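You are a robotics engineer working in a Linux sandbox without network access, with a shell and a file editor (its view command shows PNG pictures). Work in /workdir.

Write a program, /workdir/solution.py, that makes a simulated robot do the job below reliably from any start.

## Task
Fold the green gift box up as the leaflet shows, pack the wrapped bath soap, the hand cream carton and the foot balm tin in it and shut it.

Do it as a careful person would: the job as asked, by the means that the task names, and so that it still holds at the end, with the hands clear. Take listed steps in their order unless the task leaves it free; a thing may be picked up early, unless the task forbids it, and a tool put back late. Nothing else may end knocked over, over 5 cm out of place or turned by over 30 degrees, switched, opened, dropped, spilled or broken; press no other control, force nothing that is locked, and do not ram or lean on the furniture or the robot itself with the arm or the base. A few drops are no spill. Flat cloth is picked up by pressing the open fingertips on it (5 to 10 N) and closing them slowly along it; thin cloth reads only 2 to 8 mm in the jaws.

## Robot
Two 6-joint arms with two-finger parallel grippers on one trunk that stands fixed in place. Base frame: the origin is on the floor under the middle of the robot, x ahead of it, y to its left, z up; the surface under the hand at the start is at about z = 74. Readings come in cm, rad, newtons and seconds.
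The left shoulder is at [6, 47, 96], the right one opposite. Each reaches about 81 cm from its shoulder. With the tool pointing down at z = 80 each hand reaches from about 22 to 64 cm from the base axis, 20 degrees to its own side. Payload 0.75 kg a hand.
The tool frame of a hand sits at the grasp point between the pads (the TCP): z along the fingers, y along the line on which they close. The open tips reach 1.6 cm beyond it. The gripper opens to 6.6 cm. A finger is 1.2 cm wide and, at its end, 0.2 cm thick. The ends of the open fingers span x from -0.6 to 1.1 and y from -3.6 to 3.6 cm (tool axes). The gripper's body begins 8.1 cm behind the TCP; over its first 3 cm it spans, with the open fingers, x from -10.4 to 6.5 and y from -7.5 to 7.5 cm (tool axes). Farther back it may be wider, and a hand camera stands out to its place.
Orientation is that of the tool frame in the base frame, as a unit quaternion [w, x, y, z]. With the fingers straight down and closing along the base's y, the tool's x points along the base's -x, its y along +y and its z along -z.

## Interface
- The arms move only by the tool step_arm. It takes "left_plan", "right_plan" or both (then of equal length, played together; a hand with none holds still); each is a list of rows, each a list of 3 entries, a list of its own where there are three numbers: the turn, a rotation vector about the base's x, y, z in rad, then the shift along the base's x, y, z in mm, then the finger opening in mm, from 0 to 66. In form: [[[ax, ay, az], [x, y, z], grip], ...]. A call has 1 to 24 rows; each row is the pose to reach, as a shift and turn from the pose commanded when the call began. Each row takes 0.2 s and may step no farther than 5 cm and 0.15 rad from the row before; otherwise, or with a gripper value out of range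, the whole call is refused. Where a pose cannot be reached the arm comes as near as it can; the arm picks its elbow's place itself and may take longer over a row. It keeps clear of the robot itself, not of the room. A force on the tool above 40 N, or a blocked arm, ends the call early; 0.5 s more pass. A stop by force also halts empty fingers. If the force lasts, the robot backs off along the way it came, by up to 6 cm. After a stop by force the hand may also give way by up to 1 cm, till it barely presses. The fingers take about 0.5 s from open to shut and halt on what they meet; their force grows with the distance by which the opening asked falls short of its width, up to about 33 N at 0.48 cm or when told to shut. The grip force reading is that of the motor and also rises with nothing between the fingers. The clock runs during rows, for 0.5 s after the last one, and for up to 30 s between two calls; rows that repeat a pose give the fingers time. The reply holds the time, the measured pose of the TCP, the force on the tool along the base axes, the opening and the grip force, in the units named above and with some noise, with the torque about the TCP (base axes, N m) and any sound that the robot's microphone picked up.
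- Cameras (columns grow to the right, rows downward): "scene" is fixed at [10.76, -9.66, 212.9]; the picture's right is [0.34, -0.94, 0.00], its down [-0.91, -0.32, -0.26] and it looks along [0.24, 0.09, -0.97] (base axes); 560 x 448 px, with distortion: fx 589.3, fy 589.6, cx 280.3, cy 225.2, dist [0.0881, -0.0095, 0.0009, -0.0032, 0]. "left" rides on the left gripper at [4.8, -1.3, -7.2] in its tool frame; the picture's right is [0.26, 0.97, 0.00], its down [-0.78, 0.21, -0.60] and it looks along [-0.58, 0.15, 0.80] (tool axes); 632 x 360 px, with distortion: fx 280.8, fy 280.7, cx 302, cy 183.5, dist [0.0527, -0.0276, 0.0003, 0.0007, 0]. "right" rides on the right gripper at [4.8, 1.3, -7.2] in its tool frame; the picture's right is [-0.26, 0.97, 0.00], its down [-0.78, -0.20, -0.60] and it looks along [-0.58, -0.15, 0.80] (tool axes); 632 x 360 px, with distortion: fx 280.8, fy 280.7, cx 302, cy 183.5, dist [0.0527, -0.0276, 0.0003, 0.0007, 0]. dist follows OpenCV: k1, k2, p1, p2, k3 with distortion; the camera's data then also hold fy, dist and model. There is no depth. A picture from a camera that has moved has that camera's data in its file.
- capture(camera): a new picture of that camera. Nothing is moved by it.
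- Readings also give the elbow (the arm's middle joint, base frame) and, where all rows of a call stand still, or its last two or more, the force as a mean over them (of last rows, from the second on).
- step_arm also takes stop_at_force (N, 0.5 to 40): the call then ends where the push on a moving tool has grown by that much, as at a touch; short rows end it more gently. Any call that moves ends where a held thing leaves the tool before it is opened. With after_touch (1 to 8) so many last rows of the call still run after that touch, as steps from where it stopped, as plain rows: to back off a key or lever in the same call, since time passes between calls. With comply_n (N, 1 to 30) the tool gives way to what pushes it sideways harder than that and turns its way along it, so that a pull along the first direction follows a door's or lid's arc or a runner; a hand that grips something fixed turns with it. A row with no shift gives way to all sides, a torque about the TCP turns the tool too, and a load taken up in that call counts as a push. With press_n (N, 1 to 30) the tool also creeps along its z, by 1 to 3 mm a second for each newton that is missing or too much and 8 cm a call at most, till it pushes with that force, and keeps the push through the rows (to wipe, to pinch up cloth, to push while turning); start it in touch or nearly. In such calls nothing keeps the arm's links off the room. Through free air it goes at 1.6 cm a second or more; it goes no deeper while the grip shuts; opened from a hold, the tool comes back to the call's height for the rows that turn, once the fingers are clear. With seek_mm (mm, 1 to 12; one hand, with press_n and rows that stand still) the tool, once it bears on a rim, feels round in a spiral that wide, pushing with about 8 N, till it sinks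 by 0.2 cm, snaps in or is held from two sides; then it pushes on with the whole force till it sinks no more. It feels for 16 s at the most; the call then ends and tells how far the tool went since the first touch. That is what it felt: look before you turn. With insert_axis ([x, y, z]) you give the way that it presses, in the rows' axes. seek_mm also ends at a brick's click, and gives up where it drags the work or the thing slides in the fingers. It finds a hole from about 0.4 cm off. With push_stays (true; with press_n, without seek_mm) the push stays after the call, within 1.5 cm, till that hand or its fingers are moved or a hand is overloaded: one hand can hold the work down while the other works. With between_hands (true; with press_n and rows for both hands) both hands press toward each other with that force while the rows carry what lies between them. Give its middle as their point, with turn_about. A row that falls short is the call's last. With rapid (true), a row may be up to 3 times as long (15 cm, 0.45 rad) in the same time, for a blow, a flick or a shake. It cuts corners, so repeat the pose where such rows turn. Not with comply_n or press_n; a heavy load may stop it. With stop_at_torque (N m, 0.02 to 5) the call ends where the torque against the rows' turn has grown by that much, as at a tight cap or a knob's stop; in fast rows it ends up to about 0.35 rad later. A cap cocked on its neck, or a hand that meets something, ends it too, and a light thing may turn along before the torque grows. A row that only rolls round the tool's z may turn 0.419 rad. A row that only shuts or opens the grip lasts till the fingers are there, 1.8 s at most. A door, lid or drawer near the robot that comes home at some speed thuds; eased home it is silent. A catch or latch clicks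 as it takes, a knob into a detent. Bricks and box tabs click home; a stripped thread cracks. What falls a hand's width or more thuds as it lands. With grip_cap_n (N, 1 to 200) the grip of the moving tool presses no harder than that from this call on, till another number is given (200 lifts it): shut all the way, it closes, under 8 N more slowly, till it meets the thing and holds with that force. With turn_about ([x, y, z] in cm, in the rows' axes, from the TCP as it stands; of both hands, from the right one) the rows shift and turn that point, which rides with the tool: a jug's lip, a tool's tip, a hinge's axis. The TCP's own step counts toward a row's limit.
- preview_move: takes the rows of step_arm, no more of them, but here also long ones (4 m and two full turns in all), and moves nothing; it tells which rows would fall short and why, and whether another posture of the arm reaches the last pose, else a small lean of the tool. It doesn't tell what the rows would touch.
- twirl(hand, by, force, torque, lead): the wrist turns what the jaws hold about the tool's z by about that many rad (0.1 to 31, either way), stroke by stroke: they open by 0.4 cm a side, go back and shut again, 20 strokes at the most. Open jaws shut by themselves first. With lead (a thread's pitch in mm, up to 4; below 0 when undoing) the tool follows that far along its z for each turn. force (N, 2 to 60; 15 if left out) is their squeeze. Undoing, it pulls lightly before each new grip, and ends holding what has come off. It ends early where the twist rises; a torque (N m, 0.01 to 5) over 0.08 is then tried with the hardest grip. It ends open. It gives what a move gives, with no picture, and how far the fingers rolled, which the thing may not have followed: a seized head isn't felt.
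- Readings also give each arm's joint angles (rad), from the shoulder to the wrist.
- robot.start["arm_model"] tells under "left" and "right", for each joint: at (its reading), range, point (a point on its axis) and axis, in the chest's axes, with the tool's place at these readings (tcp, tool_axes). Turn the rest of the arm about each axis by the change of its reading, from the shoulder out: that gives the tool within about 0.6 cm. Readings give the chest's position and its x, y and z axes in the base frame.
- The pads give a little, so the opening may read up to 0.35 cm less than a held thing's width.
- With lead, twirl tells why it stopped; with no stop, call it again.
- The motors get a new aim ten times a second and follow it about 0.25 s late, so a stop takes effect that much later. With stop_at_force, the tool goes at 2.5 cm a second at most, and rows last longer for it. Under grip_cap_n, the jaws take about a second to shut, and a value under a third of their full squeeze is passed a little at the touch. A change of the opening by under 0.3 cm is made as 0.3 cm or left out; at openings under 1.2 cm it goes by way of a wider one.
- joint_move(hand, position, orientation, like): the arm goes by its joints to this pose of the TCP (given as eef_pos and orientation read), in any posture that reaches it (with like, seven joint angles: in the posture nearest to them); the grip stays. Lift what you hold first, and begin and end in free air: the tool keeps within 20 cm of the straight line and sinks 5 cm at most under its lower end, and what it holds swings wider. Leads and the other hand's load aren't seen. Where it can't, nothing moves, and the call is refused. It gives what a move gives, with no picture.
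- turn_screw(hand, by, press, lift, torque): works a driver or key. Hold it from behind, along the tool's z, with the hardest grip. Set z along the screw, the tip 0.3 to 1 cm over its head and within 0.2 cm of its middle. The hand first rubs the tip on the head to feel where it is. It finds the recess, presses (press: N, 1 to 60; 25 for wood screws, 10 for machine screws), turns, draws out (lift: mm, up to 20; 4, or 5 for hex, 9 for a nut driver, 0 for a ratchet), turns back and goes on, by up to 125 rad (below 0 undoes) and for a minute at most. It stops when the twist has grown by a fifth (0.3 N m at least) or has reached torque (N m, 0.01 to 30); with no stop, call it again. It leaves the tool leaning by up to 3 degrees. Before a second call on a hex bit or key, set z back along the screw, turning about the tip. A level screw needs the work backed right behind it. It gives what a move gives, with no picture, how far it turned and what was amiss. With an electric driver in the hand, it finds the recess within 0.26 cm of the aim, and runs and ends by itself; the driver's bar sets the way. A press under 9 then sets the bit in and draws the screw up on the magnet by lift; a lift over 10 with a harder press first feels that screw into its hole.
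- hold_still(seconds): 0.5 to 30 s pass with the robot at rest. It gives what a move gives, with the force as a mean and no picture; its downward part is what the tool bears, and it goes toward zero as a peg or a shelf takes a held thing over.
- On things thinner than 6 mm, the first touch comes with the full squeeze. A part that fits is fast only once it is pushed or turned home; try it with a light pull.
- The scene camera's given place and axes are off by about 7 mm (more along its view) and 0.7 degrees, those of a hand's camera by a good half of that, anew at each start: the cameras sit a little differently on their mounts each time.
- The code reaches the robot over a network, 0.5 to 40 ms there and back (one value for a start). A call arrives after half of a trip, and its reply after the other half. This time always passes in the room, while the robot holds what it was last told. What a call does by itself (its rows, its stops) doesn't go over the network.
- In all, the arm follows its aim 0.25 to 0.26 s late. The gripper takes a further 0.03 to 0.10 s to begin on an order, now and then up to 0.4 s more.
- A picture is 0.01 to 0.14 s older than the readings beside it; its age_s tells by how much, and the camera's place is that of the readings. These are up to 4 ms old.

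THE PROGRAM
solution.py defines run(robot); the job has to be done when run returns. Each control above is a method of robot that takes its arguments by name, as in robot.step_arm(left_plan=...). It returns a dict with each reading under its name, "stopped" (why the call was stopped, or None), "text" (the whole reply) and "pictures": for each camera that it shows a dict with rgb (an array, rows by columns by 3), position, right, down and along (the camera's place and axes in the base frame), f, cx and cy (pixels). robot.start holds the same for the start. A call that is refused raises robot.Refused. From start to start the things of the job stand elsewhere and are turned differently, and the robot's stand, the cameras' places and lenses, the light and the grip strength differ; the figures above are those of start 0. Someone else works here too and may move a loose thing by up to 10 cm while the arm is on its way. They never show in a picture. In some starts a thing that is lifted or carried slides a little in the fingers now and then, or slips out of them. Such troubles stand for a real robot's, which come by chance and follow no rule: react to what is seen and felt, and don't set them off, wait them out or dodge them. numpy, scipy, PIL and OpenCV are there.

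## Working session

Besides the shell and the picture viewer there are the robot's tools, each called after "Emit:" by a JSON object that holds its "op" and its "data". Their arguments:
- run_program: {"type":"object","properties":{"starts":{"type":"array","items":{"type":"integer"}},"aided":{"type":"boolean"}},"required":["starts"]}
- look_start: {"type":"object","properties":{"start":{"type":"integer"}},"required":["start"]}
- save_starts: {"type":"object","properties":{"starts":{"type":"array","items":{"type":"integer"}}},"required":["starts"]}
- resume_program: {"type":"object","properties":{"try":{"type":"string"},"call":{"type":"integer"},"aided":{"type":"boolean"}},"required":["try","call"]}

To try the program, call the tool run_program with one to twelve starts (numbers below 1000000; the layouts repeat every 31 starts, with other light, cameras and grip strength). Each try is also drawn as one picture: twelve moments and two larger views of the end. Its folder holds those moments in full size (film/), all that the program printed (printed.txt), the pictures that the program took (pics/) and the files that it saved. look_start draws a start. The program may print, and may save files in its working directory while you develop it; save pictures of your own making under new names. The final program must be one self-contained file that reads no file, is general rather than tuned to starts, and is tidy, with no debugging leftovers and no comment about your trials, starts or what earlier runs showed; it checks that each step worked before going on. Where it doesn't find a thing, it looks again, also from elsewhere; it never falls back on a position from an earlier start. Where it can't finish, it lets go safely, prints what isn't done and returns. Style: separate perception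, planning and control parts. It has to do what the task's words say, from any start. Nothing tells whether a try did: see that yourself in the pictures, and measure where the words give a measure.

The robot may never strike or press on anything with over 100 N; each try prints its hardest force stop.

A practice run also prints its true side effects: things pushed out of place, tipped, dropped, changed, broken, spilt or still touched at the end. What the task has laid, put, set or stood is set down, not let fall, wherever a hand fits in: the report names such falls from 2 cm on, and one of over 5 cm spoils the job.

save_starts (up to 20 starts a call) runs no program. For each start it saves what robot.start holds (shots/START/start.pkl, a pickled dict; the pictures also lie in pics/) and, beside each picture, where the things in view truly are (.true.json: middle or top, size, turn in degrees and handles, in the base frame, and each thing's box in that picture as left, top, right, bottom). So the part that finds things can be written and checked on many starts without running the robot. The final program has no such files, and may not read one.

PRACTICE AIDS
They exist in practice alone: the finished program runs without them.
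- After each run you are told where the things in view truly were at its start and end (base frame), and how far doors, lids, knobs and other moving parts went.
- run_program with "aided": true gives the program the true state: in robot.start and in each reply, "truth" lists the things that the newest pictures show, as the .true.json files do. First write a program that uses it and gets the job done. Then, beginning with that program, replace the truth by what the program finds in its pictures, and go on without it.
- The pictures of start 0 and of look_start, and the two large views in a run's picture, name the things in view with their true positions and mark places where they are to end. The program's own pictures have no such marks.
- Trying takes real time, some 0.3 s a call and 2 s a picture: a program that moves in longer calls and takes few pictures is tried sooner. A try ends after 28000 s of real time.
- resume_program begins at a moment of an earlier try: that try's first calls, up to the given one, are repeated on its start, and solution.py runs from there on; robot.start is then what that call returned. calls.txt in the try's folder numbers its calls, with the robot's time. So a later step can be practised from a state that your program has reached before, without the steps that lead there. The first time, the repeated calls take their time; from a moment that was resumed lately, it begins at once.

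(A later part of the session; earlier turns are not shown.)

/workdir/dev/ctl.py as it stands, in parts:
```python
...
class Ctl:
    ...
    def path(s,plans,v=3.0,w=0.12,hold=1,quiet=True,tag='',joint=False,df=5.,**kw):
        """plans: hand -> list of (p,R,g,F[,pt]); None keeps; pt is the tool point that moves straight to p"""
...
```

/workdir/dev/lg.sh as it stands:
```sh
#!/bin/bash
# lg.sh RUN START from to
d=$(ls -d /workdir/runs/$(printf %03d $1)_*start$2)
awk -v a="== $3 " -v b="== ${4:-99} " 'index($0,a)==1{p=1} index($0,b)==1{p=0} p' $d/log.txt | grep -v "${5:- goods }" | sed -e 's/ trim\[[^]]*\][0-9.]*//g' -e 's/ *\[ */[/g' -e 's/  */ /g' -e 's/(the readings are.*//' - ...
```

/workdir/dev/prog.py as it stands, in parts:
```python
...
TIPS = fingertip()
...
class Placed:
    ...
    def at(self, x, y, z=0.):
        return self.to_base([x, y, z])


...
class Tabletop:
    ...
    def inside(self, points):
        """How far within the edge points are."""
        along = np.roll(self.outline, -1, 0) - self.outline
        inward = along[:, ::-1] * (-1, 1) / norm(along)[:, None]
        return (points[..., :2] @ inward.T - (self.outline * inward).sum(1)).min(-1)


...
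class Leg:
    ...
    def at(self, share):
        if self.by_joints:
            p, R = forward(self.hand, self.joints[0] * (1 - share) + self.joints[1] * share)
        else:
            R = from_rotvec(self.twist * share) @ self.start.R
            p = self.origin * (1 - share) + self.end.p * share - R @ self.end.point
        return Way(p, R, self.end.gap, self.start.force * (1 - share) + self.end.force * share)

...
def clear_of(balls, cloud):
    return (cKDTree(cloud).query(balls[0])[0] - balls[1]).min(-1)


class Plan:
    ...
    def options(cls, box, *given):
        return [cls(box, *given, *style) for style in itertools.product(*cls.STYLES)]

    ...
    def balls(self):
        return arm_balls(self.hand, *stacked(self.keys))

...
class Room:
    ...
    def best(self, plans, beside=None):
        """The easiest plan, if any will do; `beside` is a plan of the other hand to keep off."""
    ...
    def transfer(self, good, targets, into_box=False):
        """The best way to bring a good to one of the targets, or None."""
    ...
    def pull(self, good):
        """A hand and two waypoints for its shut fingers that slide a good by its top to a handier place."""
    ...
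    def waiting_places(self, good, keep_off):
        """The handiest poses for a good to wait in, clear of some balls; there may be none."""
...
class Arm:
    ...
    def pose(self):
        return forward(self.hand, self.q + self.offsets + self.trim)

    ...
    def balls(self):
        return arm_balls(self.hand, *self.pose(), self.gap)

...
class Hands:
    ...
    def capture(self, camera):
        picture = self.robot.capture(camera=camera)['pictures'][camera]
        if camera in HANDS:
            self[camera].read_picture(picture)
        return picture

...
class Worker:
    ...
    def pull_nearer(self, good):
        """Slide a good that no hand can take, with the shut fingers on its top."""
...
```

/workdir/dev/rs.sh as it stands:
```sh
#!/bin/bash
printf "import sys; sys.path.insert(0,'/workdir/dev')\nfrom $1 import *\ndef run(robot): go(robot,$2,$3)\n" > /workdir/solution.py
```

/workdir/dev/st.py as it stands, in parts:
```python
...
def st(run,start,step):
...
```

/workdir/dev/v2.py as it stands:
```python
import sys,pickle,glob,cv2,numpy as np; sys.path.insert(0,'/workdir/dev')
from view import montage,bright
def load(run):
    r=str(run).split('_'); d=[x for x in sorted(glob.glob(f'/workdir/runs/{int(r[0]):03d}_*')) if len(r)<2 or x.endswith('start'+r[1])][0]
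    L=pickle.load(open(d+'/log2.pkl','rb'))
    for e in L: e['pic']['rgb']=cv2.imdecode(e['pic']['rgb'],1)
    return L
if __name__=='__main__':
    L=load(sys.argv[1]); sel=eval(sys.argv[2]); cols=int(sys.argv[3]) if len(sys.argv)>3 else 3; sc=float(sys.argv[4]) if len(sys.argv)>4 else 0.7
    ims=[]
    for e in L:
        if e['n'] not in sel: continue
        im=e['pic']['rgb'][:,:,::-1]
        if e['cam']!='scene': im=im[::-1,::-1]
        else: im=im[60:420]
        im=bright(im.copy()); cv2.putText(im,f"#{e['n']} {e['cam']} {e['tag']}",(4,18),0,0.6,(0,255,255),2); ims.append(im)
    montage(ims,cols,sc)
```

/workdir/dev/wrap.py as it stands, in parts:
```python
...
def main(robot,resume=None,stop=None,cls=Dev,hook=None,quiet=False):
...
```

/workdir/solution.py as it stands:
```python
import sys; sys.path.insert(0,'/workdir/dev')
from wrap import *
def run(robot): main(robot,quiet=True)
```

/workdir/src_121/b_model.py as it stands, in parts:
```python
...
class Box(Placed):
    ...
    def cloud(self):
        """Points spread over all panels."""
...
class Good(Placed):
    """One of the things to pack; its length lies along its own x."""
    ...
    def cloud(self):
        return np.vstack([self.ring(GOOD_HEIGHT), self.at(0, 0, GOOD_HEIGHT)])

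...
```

```bash
cd /workdir && dev/lg.sh 121 349 7 8 | head -24; echo; dev/lg.sh 121 365 0 3 xxxx; echo; dev/lg.sh 121 355 14 15 xxxx | head -30
```

```text
== 7 #372 fold the left front ear in[319s] lbe=88 lfe=-21 ls=87 rbe=89 rfe=90 rs=83
 plan Ear ('left front ear', -1) 2.4 
 #376 approach r[37.6 -0.5 0.1] e[0.2 -0.2 -0.7] lfe=94/-21 w0.010
Trying again: the fingers did not take the card.
 #386 persist[37.8 -0.4 0.6] e[0.4 -0.1 -0.1] lfe=-15/-21 w0.001
 plan Ear ('left front ear', -1) 2.7 
 plan Pin ('left', (0, np.float64(11.5), 0.28), 30, 0, 270) 5.0 4.4
 #390 approach l[37.8 -0.4 0.5] e[0.4 -0.1 -0.2] w0.001
 #399 approach r[37.8 -0.6 0.1] e[0.3 -0.2 -0.6] lfe=90/-21 w0.005
Trying again: the fingers did not take the card.
 #408 persist[37.9 -0.6 0.5] e[0.4 -0.2 -0.2] lfe=-15/-21 w0.001
 plan Ear ('left front ear', -1) 2.8 
 plan Pin ('left', (0, np.float64(11.5), 0.28), 30, 0, 270) 5.0 4.4
 #412 approach l[37.9 -0.6 0.5] e[0.4 -0.2 -0.2] w0.001
 #421 approach r[37.8 -0.6 0. ] e[0.3 -0.1 -0.6] lfe=81/-21 w0.005
Trying again: the fingers did not take the card.
 #431 persist[38. -0.7 0.5] e[0.5 -0.2 -0.2] lfe=-15/-21 w0.001
 plan Ear ('left front ear', -1) 2.8 
 plan Pin ('left', (0, np.float64(11.5), 0.28), 30, 0, 270) 5.0 4.4
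 #435 approach l[37.9 -0.7 0.5] e[0.4 -0.2 -0.2] w0.001
 #443 approach r[37.9 -0.7 0.1] e[0.3 -0.2 -0.6] lfe=89/-21 w0.005
Trying again: the fingers did not take the card.
 #453 persist[38. -0.7 0.5] e[0.4 -0.2 -0.2] lfe=-15/-21 w0.001
 plan Ear ('left front ear', -1) 2.9 

== 0 #0 find the box[0s] 
== 1 #0 measure the box and the goods[2s] 
 #1 calibrate[28.3 16.6 19.6] e[0.1 2. -1.7] w0.020
 #29 calibrate[28.3 16.6 19.5] e[0.1 2. -1.7] w0.018
 #31 goods soap[23.2 -14.6 115.9]e[-0.4 4.8 -0.1] z75.1 t0 tin[39.3 -21.8 176.9]e[-0.1 0.7 0. ] z75.1 t0 carton[46.3 -8. 38.5]e[-0.2 0.8 6.5] z75.1 t0
 offsets[-0.1 0.9 -1.2 -0.3 2.4 -1.8][0.7 0.2 -0. -0.7 -1.1 1.3] leaflet[52. 29.1 12. ] box e[-0.3 0.2 0.4]
== 2 #32 raise the first side[49s] 
 move Drag ('right', 1, 90, 35)[27.9 14.8 21.6] ->[38. -14. 21.6]
 #33 goods soap[20.8 53. 108.4]e[-2.8 72.4 -7.6] z75.1 t0 tin[39.3 -21.8 176.9]e[-0.1 0.7 0. ] z75.1 t0 carton:-
FAILED Trouble('the soap is out of reach')
travel err[0.3 0.6 0.7][-0. -0. -0.2]
#33[53s] 

== 14 #553 pack the carton[484s] bw=23 fw=90 iw=91 lbe=89 lfe=90 llw=91 ls=89 lf=70 rbe=88 rfe=90 rlw=92 rs=89 wt=88
 #555 pack[37.3 0.1 -9.6] e[0.4 -0.1 -1.2] w0.000
 #556 goods carton[28.6 -36.6 80.6]e[-0. -0.4 -0.4] z75.1 t0 soap[39.7 -2.8 79.4]e[0.5 -0.2 -0.6] z75.4 t0
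 #558 goods carton[28. -36.4 81.3]e[-0.6 -0.2 0.3] z75.1 t0
 #567 goods carton[22. -36.1 80.3]e[-0.8 -0.2 -0.7] z75.1 t0
 #569 goods carton[22.3 -36.1 81.2]e[-0.5 -0.2 0.2] z75.1 t0
 #577 goods carton[22.6 -36.2 80.6]e[-0.1 -0.3 -0.4] z75.1 t0
 #579 goods carton[22.3 -36. 81.7]e[-0.4 -0.1 0.7] z75.1 t0
 #589 goods carton[22.6 -36.1 80.5]e[-0.1 -0.2 -0.5] z75.1 t0
 #591 goods carton[22.1 -36. 81. ]e[-0.6 -0.1 -0. ] z75.1 t0
 #599 goods carton[22.6 -36.1 80.8]e[-0.1 -0.2 -0.2] z75.1 t0
 #601 goods carton[22.1 -35.9 81.4]e[-0.6 -0. 0.4] z75.1 t0
FAILED Trouble('the carton could not be moved')
travel err[0.3 0.5 0.8][-0.1 0. -0.1]
#610[510s] bw=23 fw=90 iw=91 lbe=89 lfe=90 llw=91 ls=89 lf=70 rbe=88 rfe=90 rlw=92 rs=89 wt=88
```

```bash
cd /workdir && python3 dev/v2.py 121_349 "[375,376,386,398,399]" 3 0.62 && cp tmp/v.png tmp/a.png; python3 dev/v2.py 121_365 "[29,30,31,33]" 2 0.8 && cp tmp/v.png tmp/b.png; python3 dev/v2.py 121_355 "[556,558,567,569,577,579]" 3 0.62; sed -n '/^def pale/,$p' src/c_see.py; grep -c . runs/121_start355/calls.txt; sed -n '/^class Ear/,/^class Pin/p' src/d_plan.py
```

```text
def pale(view):
    """Pixels that are as light as paper, judged by the table's wood."""
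    paper = 1.2 * np.median(view.light[view.wood()]) if view.wood().any() else 400
    return (view.light > paper) & (np.abs(view.green + 0.015) < 0.04) & (view.yellow < 0.115)


def find_leaflet(views):
    """The pose in which the sheet best covers paper and its margin does not, or None."""
    def patch(across, heights):
        return np.array([(z * Leaflet.SLOPE - (z == 0) * 1.2, y, z) for y in across for z in heights])

    sheet = patch(np.linspace(-20, 20, 13), (1, 2.5, 8, 14, 20, 25))
    margin = np.vstack([patch(np.linspace(-20, 20, 21), (0,)), patch((-22.2, 22.2), np.linspace(1, 25, 12))])
    points, shares = np.vstack([sheet, margin]), np.r_[[1 / len(sheet)] * len(sheet), [-1 / len(margin)] * len(margin)]
    papers = [cv2.morphologyEx(pale(v).astype(np.float32), cv2.MORPH_CLOSE, np.ones((9, 9))) for v in views]
    best, reach = np.array([68., 8., 0.]), np.array([32., 52., 60.])
    for step, blur in ((2.5, 4), (1., 2), (0.4, 1)):
        axes = [np.arange(-r, r + 0.01, s) + b for b, r, s in zip(best, reach, (step, step, 3 * step))]
        poses = np.stack(np.meshgrid(*axes), -1).reshape(-1, 3).astype(np.float32)
        spots = points @ np.swapaxes(turn(UP, poses[:, 2]), 1, 2) + np.c_[poses[:, :2], [TABLE] * len(poses)][:, None]
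        score = 0
        for view, paper in zip(views, papers):
            evidence = cv2.GaussianBlur((paper - view.wood()) * view.free, (0, 0), blur)
            score += cv2.remap(evidence, view.project(spots).astype(np.float32), None, cv2.INTER_LINEAR) @ shares
        best, reach = poses[score.argmax()], 2 * np.array([step, step, 3 * step])
    return Leaflet(*best) if score.max() > 0.6 else None


def good_masks(view, name):
    """The pixels of a good's colour; and the same with the glare beside them, if there is any."""
    if name == 'tin':
        mask = (view.yellow < -0.035) & (view.green > 0.015) & (view.light > 120)
    elif name == 'carton':
        mask = (view.green < -0.015 - np.maximum(view.vivid, 0.015)) & (view.vivid < 0.045) & (view.light > 170)
    else:
        mask = pale(view) & (view.yellow > 0.03)
    mask = binary_opening(mask & (view.free > 0), np.ones((2, 2)))
    glare = (view.light > GLARE) & (view.vivid < 0.03) & (view.free > 0)
    grown = binary_propagation(mask, mask=mask | glare)
    return [mask, grown] if grown.sum() > 1.1 * mask.sum() else [mask]


def find_good(view, name, allowed):
    """A good's pose from its colour and outline, or None; `allowed(point)` limits where."""
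    closing = max(3, int(0.9 * view.focus[0] / (view.position[2] - TABLE)))
    found = []
    for outline in (outline for mask in good_masks(view, name) for outline in blobs(mask, closing)[:8]):
        top = view.on_level(outline[:, 0], TABLE + GOOD_HEIGHT)[:, :2].astype(np.float32)
        middle, (a, b), yaw = cv2.minAreaRect(top)
        good = Good(name, *middle, yaw if a > b else yaw + 90)
        if not 0.35 < a * b / good.length / good.width < 3 or not allowed(good.origin):
            continue
        patch = filled(view, outline)
        around = (cv2.dilate(patch, np.ones((4 * closing + 1,) * 2)) - patch) * view.free * (view.light > 100)
        if (around * (view.wood() | (view.green > 0.05))).sum() < 0.3 * around.sum():
            continue
        evidence = (2 * patch - 1, np.maximum(patch, (view.vivid > 0.07) | (name == 'tin')) * view.free)
        match = Match(view, evidence, good, 25)
        good = fit_pose([match], good, 3, 1e-7 if name == 'tin' else 30, (3, 3, 2, 2, 1, 1))
        found.append((wrong_share([match], good), good))
    share, good = min(found, key=lambda f: f[0], default=(1, None))
    return good if share < 0.2 else None


class Eyes:
    """What is known of the cameras; turns their pictures into views."""

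    def __init__(self, pictures):
        self.scene = camera_pose(pictures['scene'])
        self.mounts, self.gains = dict(MOUNTS), dict.fromkeys(pictures, np.ones(3))
        for camera, picture in pictures.items():
            self.balance(camera, [picture])

    def balance(self, camera, pictures):
        gains = colour_gains(pictures)
        if gains is not None:
            self.gains[camera] = gains

    def scene_view(self, picture):
        return View(picture, self.gains['scene'], *self.scene)

    def hand_view(self, hand, picture, q, gap):
        (p, R), (position, axes) = forward(hand, q), self.mounts[hand]
        view = View(picture, self.gains[hand], p + R @ position, R @ axes, pivot=p, shrink=2)
        view.hide_fingers(R, gap)
        view.doubt = doubt(0.25, 0.5)
        return view

    def calibrate(self, shots, scene, blank, leaflet):
        """From pictures of the flat blank, find the cameras' places; returns the blank and the joints' errors.

        Each shot is a hand, its joint readings and its picture, taken with open fingers.
        """
        for hand in HANDS:
            pictures = [picture for taker, _, picture in shots if taker == hand]
            self.balance(hand, pictures)
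            self.mounts[hand] = find_mount(hand, pictures, 66)
        offsets = dict.fromkeys(HANDS, np.zeros(6))
        for _ in range(3):
            sightings = []
            for hand, q, picture in shots:
                view = self.hand_view(hand, picture, q + offsets[hand], 66)
                view.hide(leaflet)
                sighting = sight_tool(view, forward(hand, q + offsets[hand])[1], blank)
                sightings += [(hand, q, sighting)] if sighting else []
            blank, offsets = solve_offsets(sightings, blank)
        if min(sum(taker == hand for taker, *_ in sightings) for hand in HANDS) < 3:
            raise Setback('the hand cameras do not show the flat box clearly')
        scene.doubt = doubt(0.8, 0.7)
        align([Match(scene, scene.card_evidence(), blank, 40)], lambda x: blank, [], [], (6, 6, 3, 3, 2, 1, 1, 0.7))
        self.scene = scene.camera()
        return blank, offsets


610
class Ear(Plan):
    """Swings an ear round its upright hinge, held by its top edge."""
    STYLES = ((1, -1),)
    PEAK = 162

    def lay_out(self, name, sign):
        self.name, self.sign, self.corner = name, sign, np.sign(PANELS[name].crease)
        ways = [self.way(angle, 30) for angle in (0, 55, 110, self.PEAK + 5)]
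        return 'right' if 'front' in name else 'left', [ways[0].shifted(6 * UP), *ways, ways[2].shifted(6 * UP)]

    def way(self, angle, gap):
        along = self.box.R @ (self.corner * (-sin(angle), cos(angle), 0))
        across = self.box.R @ (self.corner * (cos(max(angle, 0)), sin(max(angle, 0)), 0))
        hinge = self.box.to_base(self.corner * (9.65, 8.32, 0) + 3.7 * UP)
        return Way(hinge + 3.9 * along, tool_axes(-UP, self.sign * across), gap, None, TIPS)


class Pin(Plan):
```

View /workdir/tmp/a.png

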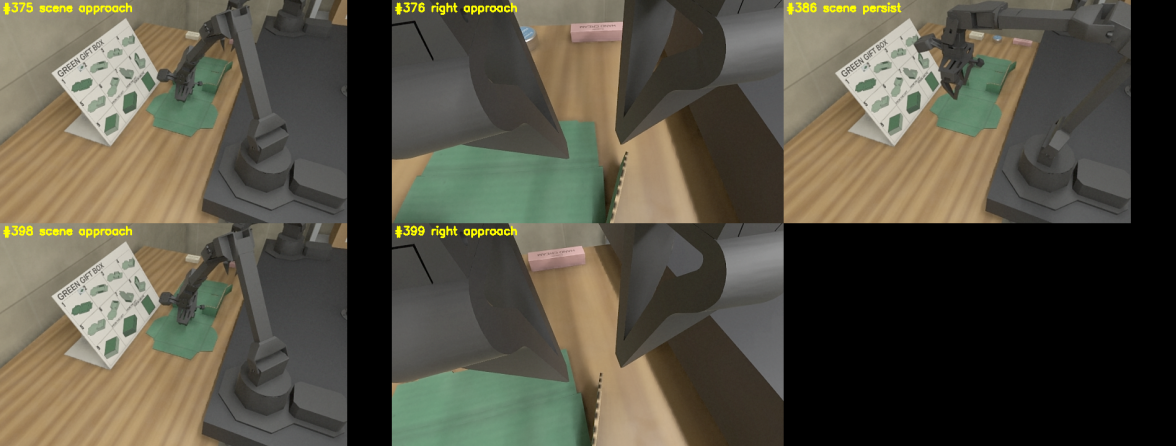

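View /workdir/tmp/b.png

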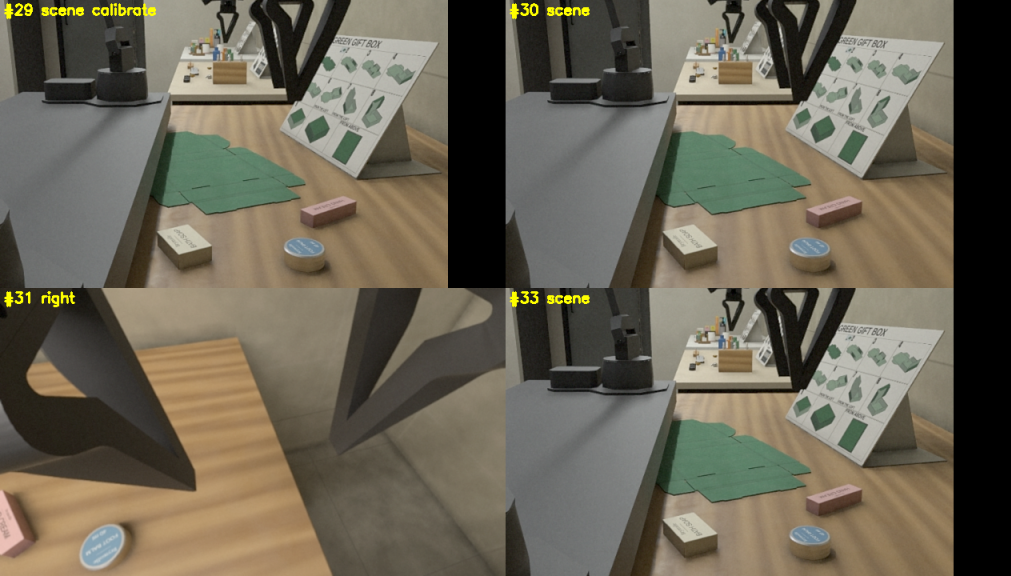

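View /workdir/tmp/v.png

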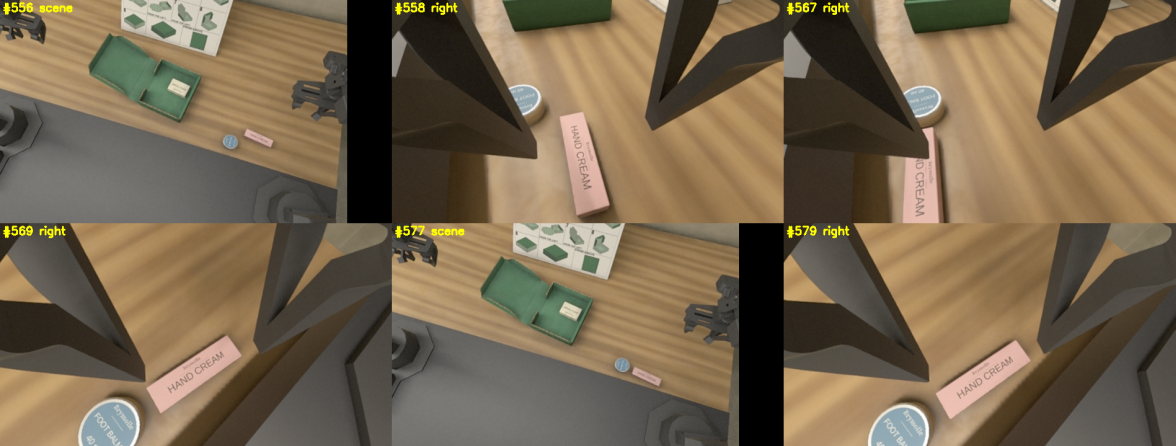

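```bash
cd /workdir && dev/lg.sh 121 366 1 9 "plan \|approach\|bend\|fold_ear" | cut -c1-190 | head -48; cat dev/gtest.py; sed -n '/^class Good/,/^class Leaflet/p' src/b_model.py; grep -n "STAND_FRONT\b.*=\|STAND_TOP.*=" src/*.py | head -3; python3 dev/v2.py 121_366 "[29,422]" 2 0.9
```

```text
== 1 #0 measure the box and the goods[2s] 
 #1 calibrate[34.3 22.5 46.9] e[-0.1 1.4 -1. ] w0.010
 #29 calibrate[34.3 22.5 47. ] e[-0.1 1.4 -0.8] w0.010
 #31 goods soap[44.1 -4.4 152.8]e[0.3 -0.2 -0.2] z75.1 t0 tin[53.2 2.2 27.3]e[-0.2 -0.1 -0. ] z75.1 t0 carton[55.3 -20.6 93.7]e[-0.6 0. 1.7] z75.1 t0
 offsets[1.1 -0.3 0. -0.6 -1.1 0.7][0.1 0.1 -0.2 -0.5 0.9 0.4] leaflet[58.5 29.5 37.5] box e[0.1 -0.2 -0.8]
== 2 #32 raise the first side[51s] 
 #33 goods soap:- tin[53.2 2.2 27.3]e[-0.2 -0.1 -0. ] z75.1 t0 carton[55.3 -20.5 93.3]e[-0.6 0.1 1.3] z75.1 t0
== 3 #92 raise the second side[107s] rbe=-12 rfe=-12 rs=83
 move Carry ('right side', 'left', 1, 4, 0)[33.5 22.3 48.9] ->[42.5 10. 20. ]
 #94 goods soap:- tin[53.2 2.2 27.3]e[-0.2 -0.1 -0. ] z75.1 t0 carton[55.4 -20.6 92.5]e[-0.5 0. 0.5] z75.1 t0
 #96 goods soap[44.1 -4.5 152. ]e[0.3 -0.3 -1. ] z75.1 t0
 #112 goods soap[65.8 -15.7 0.4]e[0.2 -0. -0.6] z75.1 t0
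 move Carry ('right side', 'left', 1, 4, 0)[33.5 22.3 48.9] ->[41. 6. 20.]
 #114 goods soap:- tin[53.2 2.2 27.3]e[-0.2 -0.1 -0. ] z75.1 t0 carton[55.3 -20.5 92.7]e[-0.6 0.1 0.7] z75.1 t0
 move Carry ('right side', 'left', 1, 0, 0)[33.5 22.3 48.9] ->[41. 14. 20.]
 #115 goods soap:- tin[53.2 2.2 27.3]e[-0.2 -0.1 -0. ] z75.1 t0 carton[55.3 -20.6 92.6]e[-0.6 0. 0.6] z75.1 t0
 #117 goods tin[53.7 2.3 95. ]e[0.3 -0. 0. ] z75.1 t0
 #131 goods tin[46.3 -13.5 66. ]e[0.3 0.1 0. ] z75.1 t0
 #141 move_box l[40.9 14.3 20.2] e[0. -0.3 -0.3] w0.001
 #142 goods soap:- tin[45.8 -13.5 27.3]e[-0.2 0.1 -0. ] z75.1 t0 carton[55.3 -20.5 92.3]e[-0.6 0.1 0.3] z75.1 t0
== 4 #200 fold the right back ear in[195s] lbe=-13 lfe=-13 ls=84 rbe=-12 rfe=-12 rs=82
 #201 goods soap:- tin[45.8 -13.5 27.3]e[-0.2 0.1 -0. ] z75.1 t0 carton[55.4 -20.4 93. ]e[-0.5 0.2 1. ] z75.1 t0
== 5 #223 fold the left back ear in[214s] lbe=-13 lfe=-13 ls=84 rbe=89 rfe=-12 rs=84
 #224 goods soap:- tin[45.8 -13.5 27.3]e[-0.2 0.1 -0. ] z75.1 t0 carton[55.3 -20.4 92.5]e[-0.6 0.2 0.5] z75.1 t0
== 6 #236 fold the right front ear in[227s] lbe=88 lfe=-13 ls=84 rbe=89 rfe=-12 rs=84
 move Carry ('right side', 'left', 1, 4, 0)[41.1 14.5 20.8] ->[35. 6. -10.]
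 #240 goods soap:- tin[45.8 -13.5 27.3]e[-0.2 0.1 -0. ] z75.1 t0 carton[55.4 -20.5 92.4]e[-0.5 0.1 0.4] z75.1 t0
 #242 goods tin[46.2 -13.5 98.8]e[0.2 0.1 0. ] z75.1 t0
 #257 goods tin[58. -8.2 27.2]e[0.1 0.1 -0. ] z75.1 t0
 #269 move_box l[34.6 6. -9.9] e[0. -0.3 -0.3] w0.000
 #270 goods soap:- tin[57.7 -8.4 27.3]e[-0.2 -0.1 -0. ] z75.1 t0 carton[55.4 -20.6 91.7]e[-0.5 0. -0.3] z75.1 t0
== 7 #291 fold the left front ear in[268s] lbe=88 lfe=-13 ls=84 rbe=89 rfe=89 rs=84
 move Carry ('right side', 'left', 1, 4, 0)[34.6 6.1 -9.4] ->[38. 6. 0.]
 #295 goods soap:- tin[57.7 -8.4 27.3]e[-0.2 -0.1 -0. ] z75.1 t0 carton[55.3 -20.5 93.4]e[-0.6 0.1 1.4] z75.1 t0
 #307 move_box l[37.8 6.3 -0.2] e[-0.1 -0.2 -0.4] w0.001
 #308 goods soap:- tin[57.7 -8.3 27.3]e[-0.2 -0. -0. ] z75.1 t0 carton[55.4 -20.5 91.3]e[-0.5 0.1 -0.7] z75.1 t0
== 8 #326 roll the front wall over the ears[297s] lbe=88 lfe=90 ls=84 rbe=88 rfe=89 rs=82
 move Carry ('right side', 'left', 1, 0, -20)[37.7 6.3 -0.7] ->[41. -2. 20.]
 #330 goods soap:- tin[57.7 -8.4 27.3]e[-0.2 -0.1 -0. ] z75.1 t0 carton[55.3 -20.4 91.9]e[-0.6 0.2 -0.1] z75.1 t0
 #332 goods tin[58. -8.3 91.7]e[0.1 0. 0. ] z75.1 t0
 #341 goods tin[66.9 -8.2 107.7]e[0.1 -0.2 0. ] z75.1 t0
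 #343 goods tin[66.8 -8.1 90.9]e[-0. -0.1 0. ] z75.1 t0
 #353 goods tin[58.2 -7.9 27.3]e[-0.2 -0. -0. ] z75.1 t0
 #355 goods tin[58.5 -7.8 92.2]e[0.1 0.1 0. ] z75.1 t0
 #371 goods tin[60.1 -6.1 111.7]e[0.1 0.3 0. ] z75.1 t0
 move Carry ('right side', 'left', 1, 0, -20)[37.7 6.3 -0.7] ->[39.5 2. 10. ]
 #373 goods soap:- tin[59.8 -6.5 27.3]e[-0.2 -0.1 -0. ] z75.1 t0 carton[55.3 -20.4 93.2]e[-0.6 0.2 1.2] z75.1 t0
 #375 goods carton[55.6 -20.6 91.6]e[-0.3 -0. -0.4] z75.1 t0
"""goods finder on logged views: old vs new"""
import sys; sys.path.insert(0,'/workdir/dev'); sys.path.insert(0,'/workdir/tmp')
from gv import *
import prog_old
def test(run,start):
    for e,room,v in views(run,start,None):
        if e['tag'] or not room.table or e['n']<32: continue
        v.hide(Outsides(room.box, v.position, *PANELS), v.green > 0.05)
        for n,full in NAMES.items():
            t=e['truth'].get(full)
            if not t or t['n']!=e['n'] or t['centre'][2]>75.6: continue
            c=np.array(t['centre']); px=v.project(c+[0,0,1.1]); H,W=v.light.shape
            if not(10<px[0]<W-10 and 10<px[1]<H-10) or v.free[int(px[1]),int(px[0])]==0 or (e['cam']!='scene' and norm(c-v.position)>26): continue
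            out=[]
            for m in (prog_old,prog):
                g=m.find_good(v,n,lambda p:norm((p-c)[:2])<14)
                out.append(-1 if g is None else norm(g.pose[:2]-c[:2]))
            yield (start,e['n'],e['cam'],n,*np.round(out,1))
if __name__=='__main__':
    R=[]
    for a in sys.argv[1:]:
        for d in glob.glob(f'/workdir/runs/{a}*'):
            r=re.search(r'(\d+)_start(\d+)',d); R+=test(int(r[1]),int(r[2]))
    for cam in ('scene','hand'):
        for n in NAMES:
            A=np.array([r[4:] for r in R if r[3]==n and (r[2]=='scene')==(cam=='scene')])
            print(cam,n,len(A),'miss',(A<0).sum(0),'>1.3',(A>1.3).sum(0),'med',np.median(A,0))
    for r in R:
        if abs(r[4]-r[5])>0.4 or (r[2]!='scene' and not 0<=r[5]<1): print(*r)
class Good(Placed):
    """One of the things to pack; its length lies along its own x."""

    def __init__(self, name, x, y, yaw):
        super().__init__(x, y, yaw)
        self.name, (self.length, self.width) = name, GOOD_SIZES[name]

    def moved(self, pose):
        return Good(self.name, *pose)

    def ring(self, z, scale=1.):
        if self.name == 'tin':
            shape = np.c_[cos(np.arange(0, 360, 20)), sin(np.arange(0, 360, 20))]
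        else:
            shape = np.array([(1, -1), (1, -0.5), (1, 0), (1, 1), (0.5, 1), (0, 1), (-0.5, 1)], float)
            shape = np.vstack([shape, -shape])
        return self.to_base(np.c_[shape * (self.length, self.width) * scale / 2, np.full(len(shape), z)])

    def cloud(self):
        return np.vstack([self.ring(GOOD_HEIGHT), self.at(0, 0, GOOD_HEIGHT)])

    def gap_to(self, other):
        """How far another good's outline keeps off this one's; below zero they overlap."""
        spots = self.to_local(other.ring(0))[:, :2]
        if self.name == 'tin':
            return norm(spots).min() - self.width / 2
        return (np.abs(spots) - np.array([self.length, self.width]) / 2).max(1).min()

    def solids(self):
        """What shows the good's colour: all of it, but only the label of the tin."""
        if self.name == 'tin':
            return [np.array([self.ring(GOOD_HEIGHT, 0.87)] * 2)]
        return [np.array([self.ring(0), self.ring(GOOD_HEIGHT)])]


class Leaflet(Placed):
src/b_model.py:12:STAND_FRONT, STAND_TOP = 17.4, 88.
src/d_plan.py:334:        least = np.min([least, lifted[..., 0].min(-1) - STAND_FRONT + 1, wrist_ease(inverse(plan.hand, p, R))], axis=0)
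```

View /workdir/tmp/v.png

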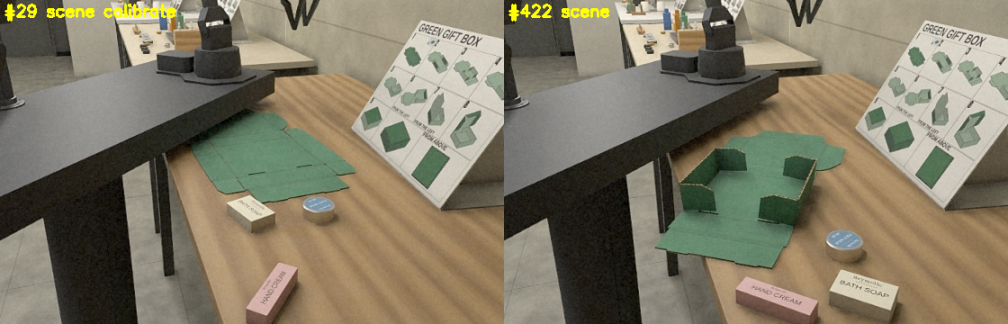

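```bash
cd /workdir && dev/lg.sh 121 366 8 9 "plan \|approach\|bend\|fold_ear\|goods soap:-" | cut -c1-150 | sed -n 9,30p; cat dev/gv.py dev/st.py dev/feas2.py; python3 - <<'E'
import sys; sys.path.insert(0,'/workdir/dev')
from wrap import *
m=pickle.load(open('/workdir/runs/121_start366/marks.pkl','rb'))
eyes,room,arms,truth,extra=pickle.loads(m[8][1])
print(cv2.approxPolyDP(room.table.outline.astype(np.float32),1,True)[:,0].round().tolist())
E
```

```text
 move Carry ('right side', 'left', 1, 0, -20)[37.7 6.3 -0.7] ->[39.5 2. 10. ]
 #375 goods carton[55.6 -20.6 91.6]e[-0.3 -0. -0.4] z75.1 t0
 #391 goods carton[56.2 -22.1 179.5]e[-0.2 -0.1 -0.5] z75.1 t0
 #401 move_box l[39.7 2.2 10.9] e[-0.1 -0.3 -0.2] w0.008
Trying again: the goods cannot be put out of the way.
 #407 persist[39.7 2.2 10.8] e[-0.1 -0.3 -0.3] w0.003
 move Carry ('left side', 'left', 1, 0, 0)[39.7 2.2 10.8] ->[44. -2. 10.]
 move Carry ('left side', 'right', 1, 0, 0)[39.7 2.2 10.8] ->[44. -6. 20.]
Trying again: the goods cannot be put out of the way.
 #411 persist[39.7 2.2 10.8] e[-0.1 -0.3 -0.3] w0.003
Trying again: the goods cannot be put out of the way.
 #413 persist[39.7 2.2 10.9] e[-0.1 -0.3 -0.3] w0.003
Trying again: the goods cannot be put out of the way.
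 #415 persist[39.7 2.2 10.8] e[-0.1 -0.3 -0.3] w0.003
Trying again: the goods cannot be put out of the way.
 #417 persist[39.7 2.2 10.9] e[-0.1 -0.3 -0.3] w0.003
Trying again: the goods cannot be put out of the way.
 #419 persist[39.7 2.2 10.8] e[-0.1 -0.3 -0.3] w0.004
Trying again: the goods cannot be put out of the way.
 #421 persist[39.7 2.2 10.9] e[-0.1 -0.3 -0.3] w0.004
FAILED Cramped('the goods cannot be put out of the way')
travel err[0.3 0.7 0.8][-0. 0.1 -0.1]
"""views of a logged run"""
import sys; sys.path.insert(0,'/workdir/dev')
from st import *
def views(run,start,ns):
    d=glob.glob(f'/workdir/runs/{run:03d}_*start{start}')[0]
    for e in pickle.load(open(d+'/log2.pkl','rb')):
        if ns is None or e['n'] in ns:
            eyes,room,arms=pickle.loads(e['state']); p=dict(e['pic']); p['rgb']=cv2.imdecode(p['rgb'],1); c=e['cam']
            if c=='scene': v=eyes.scene_view(p)
            else: a=arms[c]; v=eyes.hand_view(c,p,a.q+a.offsets,a.gap)
            if room.leaflet: v.hide(room.leaflet)
            yield e,room,v
"""load the checkpointed state of a run: st(run,start,step) -> job-like"""
import sys,pickle,glob; sys.path.insert(0,'/workdir/dev')
from wrap import *
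def st(run,start,step):
    d=glob.glob(f'/workdir/runs/{run:03d}_*start{start}')[0]
    marks=pickle.load(open(d+'/marks.pkl','rb'))
    job=Dev.__new__(Dev); job.hands=Hands.__new__(Hands)
    if step>20:
        e=[e for e in pickle.load(open(d+'/log2.pkl','rb')) if e['n']==step][0]
        s=pickle.loads(e['state']); s[1].box=e.get('box',s[1].box); job.eyes,job.room,job.hands.arms=s; job.truth=e['truth']
        job.__dict__.update(pickle.loads(marks[max(k for k,v in marks.items() if v[0]<=step)][1])[4])
    else:
        job.eyes,job.room,job.hands.arms,job.truth,extra=pickle.loads(marks[step][1]); job.__dict__.update(extra)
    return job
"""plays the whole sequence of stations with ideal moves"""
import sys,pickle; sys.path.insert(0,'/workdir/dev')
from feas import *
class F(Job):
    def __init__(s,k):
        s.room=room(k); s.room.box=Box(*L[k][0]); s.o=f'{k:2d} {s.box.pose.round()}'
    def park(s,*a): pass
    def clear_goods(s,a): return True
    def move_box(s,plan,poses): s.room.box=s.box.moved(poses[-1]); s.o+=f' {type(plan).__name__[0]}>{poses[-1].round().astype(int)}'.replace('  ',' ')
    def do(s,tag,works,fold):
        s.make_ready(works); e=s.room.rate_work(works[0],s.box.pose[None])[0]
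        if e<1: s.o+=f' {tag}:{e:.1f}'
        s.room.box=s.box.folded(fold)
    def bend(s,name,later):
        if s.box.angles[name]<60: s.do(ab(name),[[(Bend,name)],*later],{name:82 if 'side' in name else 88})
    def fold_ear(s,name,later,least): s.do(ab(name),[ear_work(name),*later],{name:89})
    def fold_front(s,later): s.do('front',[FRONT_WORK,*later],LATCHED)
    def raise_lid(s,later): s.do('raise',[RAISING_WORK,*later],{'back wall':22})
    def shut(s): s.do('shut',[SHUTTING_WORK],{})
for k in ([int(x) for x in sys.argv[1].split(',')] if len(sys.argv)>1 else range(31)):
    j=F(k); t=time.time()
    try:
        for i,(w,f) in enumerate(list(j.steps(None))):
            if 2<=i<=12 or i==17: f()
    except Trouble as e: j.o+=f' FAIL {w}: {e}'
    print(j.o,f'{time.time()-t:.0f}s',flush=True)
[[54.0, -30.0], [81.0, -15.0], [80.0, 20.0], [65.0, 61.0], [39.0, 93.0], [24.0, 108.0], [16.0, 102.0], [4.0, 89.0], [18.0, 8.0]]
```

```bash
cd /workdir && sed -n 559,578p runs/121_start355/calls.txt | cut -c1-150; python3 - <<'E'
import sys; sys.path.insert(0,'/workdir/dev')
from st import *
j=st(121,355,569); g=Good('carton',22.3,-36.1,81); j.room.goods['carton']=g
h,a,b=j.room.pull(g); print(h,a.p,b.p,a.R.round(2).tolist(), j.room.table.inside(g.origin))
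print(cv2.approxPolyDP(j.room.table.outline.astype(np.float32),1,True)[:,0].round().tolist())
print(j.room.goods['tin'].pose)
j=st(121,366,422); 
for kind,*given in FRONT_WORK:
    p=j.room.best(kind.options(j.box,*given)); print(kind.__name__,[(n,clear_of(p.balls(),g.cloud()).min().round(1)) for n,g in j.room.goods.items()])
E
sed -n '/^def arm_balls/,/^def /p' src/b_model.py; grep -n "^BODY\|^HAND_BALLS\|^GRIP" -A4 src/b_model.py | head -20
```

```text
559 979.9 s step_arm
560 980.9 s step_arm
561 981.8 s step_arm
562 982.7 s step_arm
563 984.1 s step_arm
564 987.0 s step_arm
565 989.0 s step_arm
566 989.9 s step_arm
567 990.0 s capture
568 994.8 s step_arm
569 994.8 s capture
570 998.8 s step_arm
571 1000.1 s step_arm
572 1001.0 s step_arm
573 1002.6 s step_arm
574 1005.1 s step_arm
575 1006.5 s step_arm
576 1008.4 s step_arm
577 1008.5 s capture
578 1011.5 s step_arm
right [ 22.3 -36.1  76.5] [ 30.8 -39.2  76.5] [[-0.81, 0.5, -0.3], [0.47, 0.87, 0.17], [0.34, 0.0, -0.94]] 3.7513072071669527
[[82.0, 74.0], [43.0, 75.0], [21.0, 64.0], [18.0, 18.0], [19.0, -65.0], [78.0, -66.0], [88.0, -63.0], [89.0, 52.0]]
[ 24.2 -27.  149.2]
Front [('soap', np.float64(7.4)), ('tin', np.float64(8.2)), ('carton', np.float64(-2.0))]
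Seat [('soap', np.float64(26.6)), ('tin', np.float64(19.6)), ('carton', np.float64(19.3))]
Pin [('soap', np.float64(28.8)), ('tin', np.float64(20.2)), ('carton', np.float64(27.5))]
def arm_balls(hand, p, R, gap):
    """Middles and radii of balls that cover the hand and the forearm, for one pose or a stack."""
    balls, q = hand_balls(hand, gap), inverse(hand, p, R)
    middles = p[..., None, :] + balls[:, :3] @ np.swapaxes(R, -1, -2)
    forearm = (spin(UP, MIRROR[hand] * q[..., 0]) @ spin(Y, q[..., 1] + q[..., 2]))[..., 2]
    back = np.array([4.5, 9, 14, 20, 28])[:, None]
    middles = np.concatenate([middles, (p - R[..., 2] * HAND_LENGTH)[..., None, :]
                              - back * forearm[..., None, :]], -2)
    return middles, np.r_[balls[:, 3], [3.2] * len(back)]


CARD = 0.28
Panel = namedtuple('Panel', 'parent crease outward outline')


def cut_blank():
```

```bash
cd /workdir && cat > dev/tpull.py <<'E'
from wrap import *
def hook(job):
    H=job.hands; f0=H.follow; S=H.robot
    def follow(plans,**kw):
        f0(plans,**kw); fr=sys._getframe(1); names=[]
        while fr and len(names)<3: names.append((fr.f_code.co_name,fr.f_lineno)); fr=fr.f_back
        n=[x[0] for x in names]
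        if 'pull_nearer' in n and 'settle' not in n and 'travel' not in n:
            H.capture('scene');H.capture('right'); r=H['right']; t=S.truth['hand cream carton']
            print(S.n,t['centre'],t['yaw'],t['tilt'],'r',r.at(TIPS),r.goal.p+r.goal.R@TIPS,np.round(S.last['right_wrist_force']))
    H.follow=follow
    job.room.goods['carton']=Good('carton',22.3,-36.1,81)
    job.pull_nearer(job.room.goods['carton'])
def go(robot,run,start): main(robot,resume=(run,567,start),hook=hook)
E
dev/rs.sh tpull 121 355
```

```text
(no output)
```

Emit:
{"op": "resume_program", "data": {"try": "121_start355", "call": 567, "aided": true}}

```text
start 355: the program ran to its end; ended at 1011 s after 21 calls; force stops 1, the hardest at 40 N; side effects: none; picture: runs/122_start355/film.png
truly, at the start (base frame, cm): green gift box middle [34.3, 4.1, 74.1], turned -22.0 degrees; wrapped bath soap middle [55.7, -23.9, 75.1], turned 14.0 degrees; green gift box inside top [34.4, 4.3, 74.3], turned -22.0 degrees; hand cream carton middle [28.6, -36.2, 75.1], turned -99.0 degrees; foot balm tin middle [24.2, -26.7, 75.1], turned 179.0 degrees; green gift box back wall middle [38.5, 14.6, 74.1], turned to -0.0 degrees (shut 90.0, open 0.0); green gift box left side middle [22.9, 8.7, 74.1], turned to 0.0 degrees (shut 90.0, open 0.0); green gift box right side middle [45.7, -0.5, 74.1], turned to 0.0 degrees (shut 90.0, open 0.0); green gift box front wall middle [30.1, -6.4, 74.1], turned to -0.0 degrees (shut 90.0, open 0.0); green gift box left back ear middle [27.1, 19.1, 74.1], turned to 0.0 degrees (shut 90.0, open 0.0); green gift box wall top middle [29.0, -9.2, 74.1], turned to -0.0 degrees (shut 90.0, open 0.0); green gift box right back ear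 middle [49.9, 10.0, 74.1], turned to 0.0 degrees (shut 90.0, open 0.0); green gift box left front ear middle [18.7, -1.8, 74.1], turned to -0.0 degrees (shut 90.0, open 0.0); green gift box right front ear middle [41.5, -10.9, 74.1], turned to -0.0 degrees (shut 90.0, open 0.0); green gift box inner wall middle [27.9, -11.9, 74.1], turned to -0.0 degrees (shut 90.0, open 0.0); green gift box lid middle [42.6, 24.6, 74.1], turned to 0.0 degrees (shut 90.0, open 0.0)
truly, at the end (base frame, cm): green gift box middle [36.9, 0.2, 74.1], turned -8.0 degrees; wrapped bath soap middle [39.2, -2.6, 75.4], turned 80.0 degrees; green gift box inside top [37.0, 0.4, 74.3], turned -8.0 degrees; hand cream carton middle [31.1, -38.6, 75.1], turned -99.0 degrees; foot balm tin middle [24.2, -26.7, 75.1], turned 179.0 degrees; green gift box lid flap middle [41.1, 28.4, 84.6], turned to 69.7 degrees (shut 90.0, open 0.0); green gift box left lid wing middle [30.9, 22.0, 81.3], turned to 91.3 degrees (shut 90.0, open 0.0); green gift box lid middle [40.0, 21.1, 79.3], turned to -0.8 degrees (shut 90.0, open 0.0); green gift box right lid wing middle [49.0, 19.3, 81.3], turned to 91.6 degrees (shut 90.0, open 0.0); green gift box wall top middle [35.7, -8.1, 79.5], turned to 88.2 degrees (shut 90.0, open 0.0); green gift box left back ear middle [31.5, 9.5, 76.8], turned to 88.6 degrees (shut 90.0, open 0.0); green gift box back wall middle [38.6, 11.2, 75.2], turned to 23.0 degrees (shut 90.0, open 0.0); green gift box front wall middle [35.7, -8.4, 76.8], turned to 89.5 degrees (shut 90.0, open 0.0); green gift box right front ear middle [42.4, -9.0, 76.8], turned to 89.6 degrees (shut 90.0, open 0.0); green gift box inner wall middle [35.8, -7.7, 76.9], turned to 91.0 degrees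 (shut 90.0, open 0.0); green gift box right back ear middle [44.9, 7.6, 76.8], turned to 87.7 degrees (shut 90.0, open 0.0)
truly, parts that move: green gift box back wall turns from 90 (shut) to 0 (open) degrees: -0 at the start, -1.2 to 64.8 on the way, 23 at the end; green gift box left side turns from 90 (shut) to 0 (open) degrees: 0 at the start, 0 to 145 on the way, 89.1 at the end; green gift box right side turns from 90 (shut) to 0 (open) degrees: 0 at the start, 0 to 143 on the way, 89.1 at the end; green gift box front wall turns from 90 (shut) to 0 (open) degrees: -0 at the start, -0.1 to 90.6 on the way, 89.5 at the end; green gift box left back ear turns from 90 (shut) to 0 (open) degrees: 0 at the start, -24.7 to 160.3 on the way, 88.6 at the end; green gift box wall top turns from 90 (shut) to 0 (open) degrees: -0 at the start, -0 to 88.5 on the way, 88.2 at the end; green gift box right back ear turns from 90 (shut) to 0 (open) degrees: 0 at the start, -22.6 to 159.1 on the way, 87.7 at the end; green gift box left front ear turns from 90 (shut) to 0 (open) degrees: -0 at the start, -24.8 to 161.2 on the way, 89.6 at the end
  #569 goods carton[ 22.4 -36.1  81. ]e[-0.4 -0.2  0. ] z75.1 t0
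572 [22.8, -35.9, 75.1] -99.0 0 r [ 22.5 -36.1  84.4] [ 22.3 -36.1  84.5] [-3.  0.  0.]
575 [22.8, -35.9, 75.1] -99.0 0 r [ 22.7 -36.1  77.7] [ 22.4 -36.1  77.7] [2. 2. 2.]
581 [22.8, -35.9, 75.1] -99.0 0 r [ 22.1 -36.2  76.3] [ 22.4 -36.1  76.5] [-0. -0.  9.]
584 [31.1, -38.5, 75.1] -99.0 0 r [ 30.3 -39.   76.3] [ 30.5 -39.3  76.3] [-9.  0. 16.]
587 [31.1, -38.6, 75.1] -99.0 0 r [ 29.9 -39.2  84.2] [ 30.3 -39.   84.2] [-0. -0. -4.]
travel err [0.3 0.3 0.4] [-0.1  0.   0. ]
#588 [12s] bw=23 fw=90 iw=91 lbe=89 lfe=90 llw=91 ls=89 lf=70 rbe=88 rfe=90 rlw=92 rs=89 wt=88
```

```bash
cd /workdir && python3 - <<'E'
import sys; sys.path.insert(0,'/workdir/dev')
from st import *
for n,p in((567,(22.0,-36.1,80.3)),(577,(22.6,-36.2,80.6))):
    j=st(121,355,n); g=Good('carton',*p); j.room.goods['carton']=g
    t=j.room.transfer(g,[Good('carton', *j.box.at(*PACKING['carton'])[:2], j.box.pose[2] + by) for by in (90, 270)],True)
    print(t and t.style); pl=j.room.waiting_places(g,[]); t=j.room.transfer(g,pl); print(t and (t.style,t.target.pose))
    h,a,b=j.room.pull(g); print(h,a.p,b.p,a.R.round(2).tolist())
j=st(121,355,569); a=j.hands['right']; print(a.goal.p,a.goal.R.round(2).tolist())
E
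sed -i 's/^            H.capture(.scene.);H.capture(.right.); r=H\[.right.\]; t=S.truth\[.hand cream carton.\]/            r=H["right"]; t=S.truth["hand cream carton"]/; s/Good(.carton.,22.3,-36.1,81)/Good("carton",22.0,-36.1,80.3)/' dev/tpull.py; cat runs/122_start355/calls.txt | tail -22 | tr '\n' ';'
```

```text
None
None
right [ 22.  -36.1  76.5] [ 30.5 -39.2  76.5] [[-0.81, 0.5, -0.3], [0.47, 0.87, 0.17], [0.34, 0.0, -0.94]]
None
None
right [ 22.6 -36.2  76.5] [ 31.1 -39.3  76.5] [[-0.81, 0.5, -0.3], [0.47, 0.87, 0.17], [0.34, 0.0, -0.94]]
[ 22.8 -36.5  85.9] [[-0.81, 0.5, -0.3], [0.47, 0.87, 0.17], [0.34, 0.0, -0.94]]
567 990.0 s capture;568 994.6 s step_arm;569 994.7 s capture;570 998.6 s step_arm;571 998.7 s capture;572 998.7 s capture;573 1000.1 s step_arm;574 1000.1 s capture;575 1000.1 s capture;576 1001.1 s step_arm;577 1002.0 s step_arm;578 1003.0 s step_arm;579 1004.5 s step_arm;580 1004.5 s capture;581 1004.6 s capture;582 1007.1 s step_arm;583 1007.2 s capture;584 1007.2 s capture;585 1008.5 s step_arm;586 1008.6 s capture;587 1008.6 s capture;588 1010.6 s step_arm;
```

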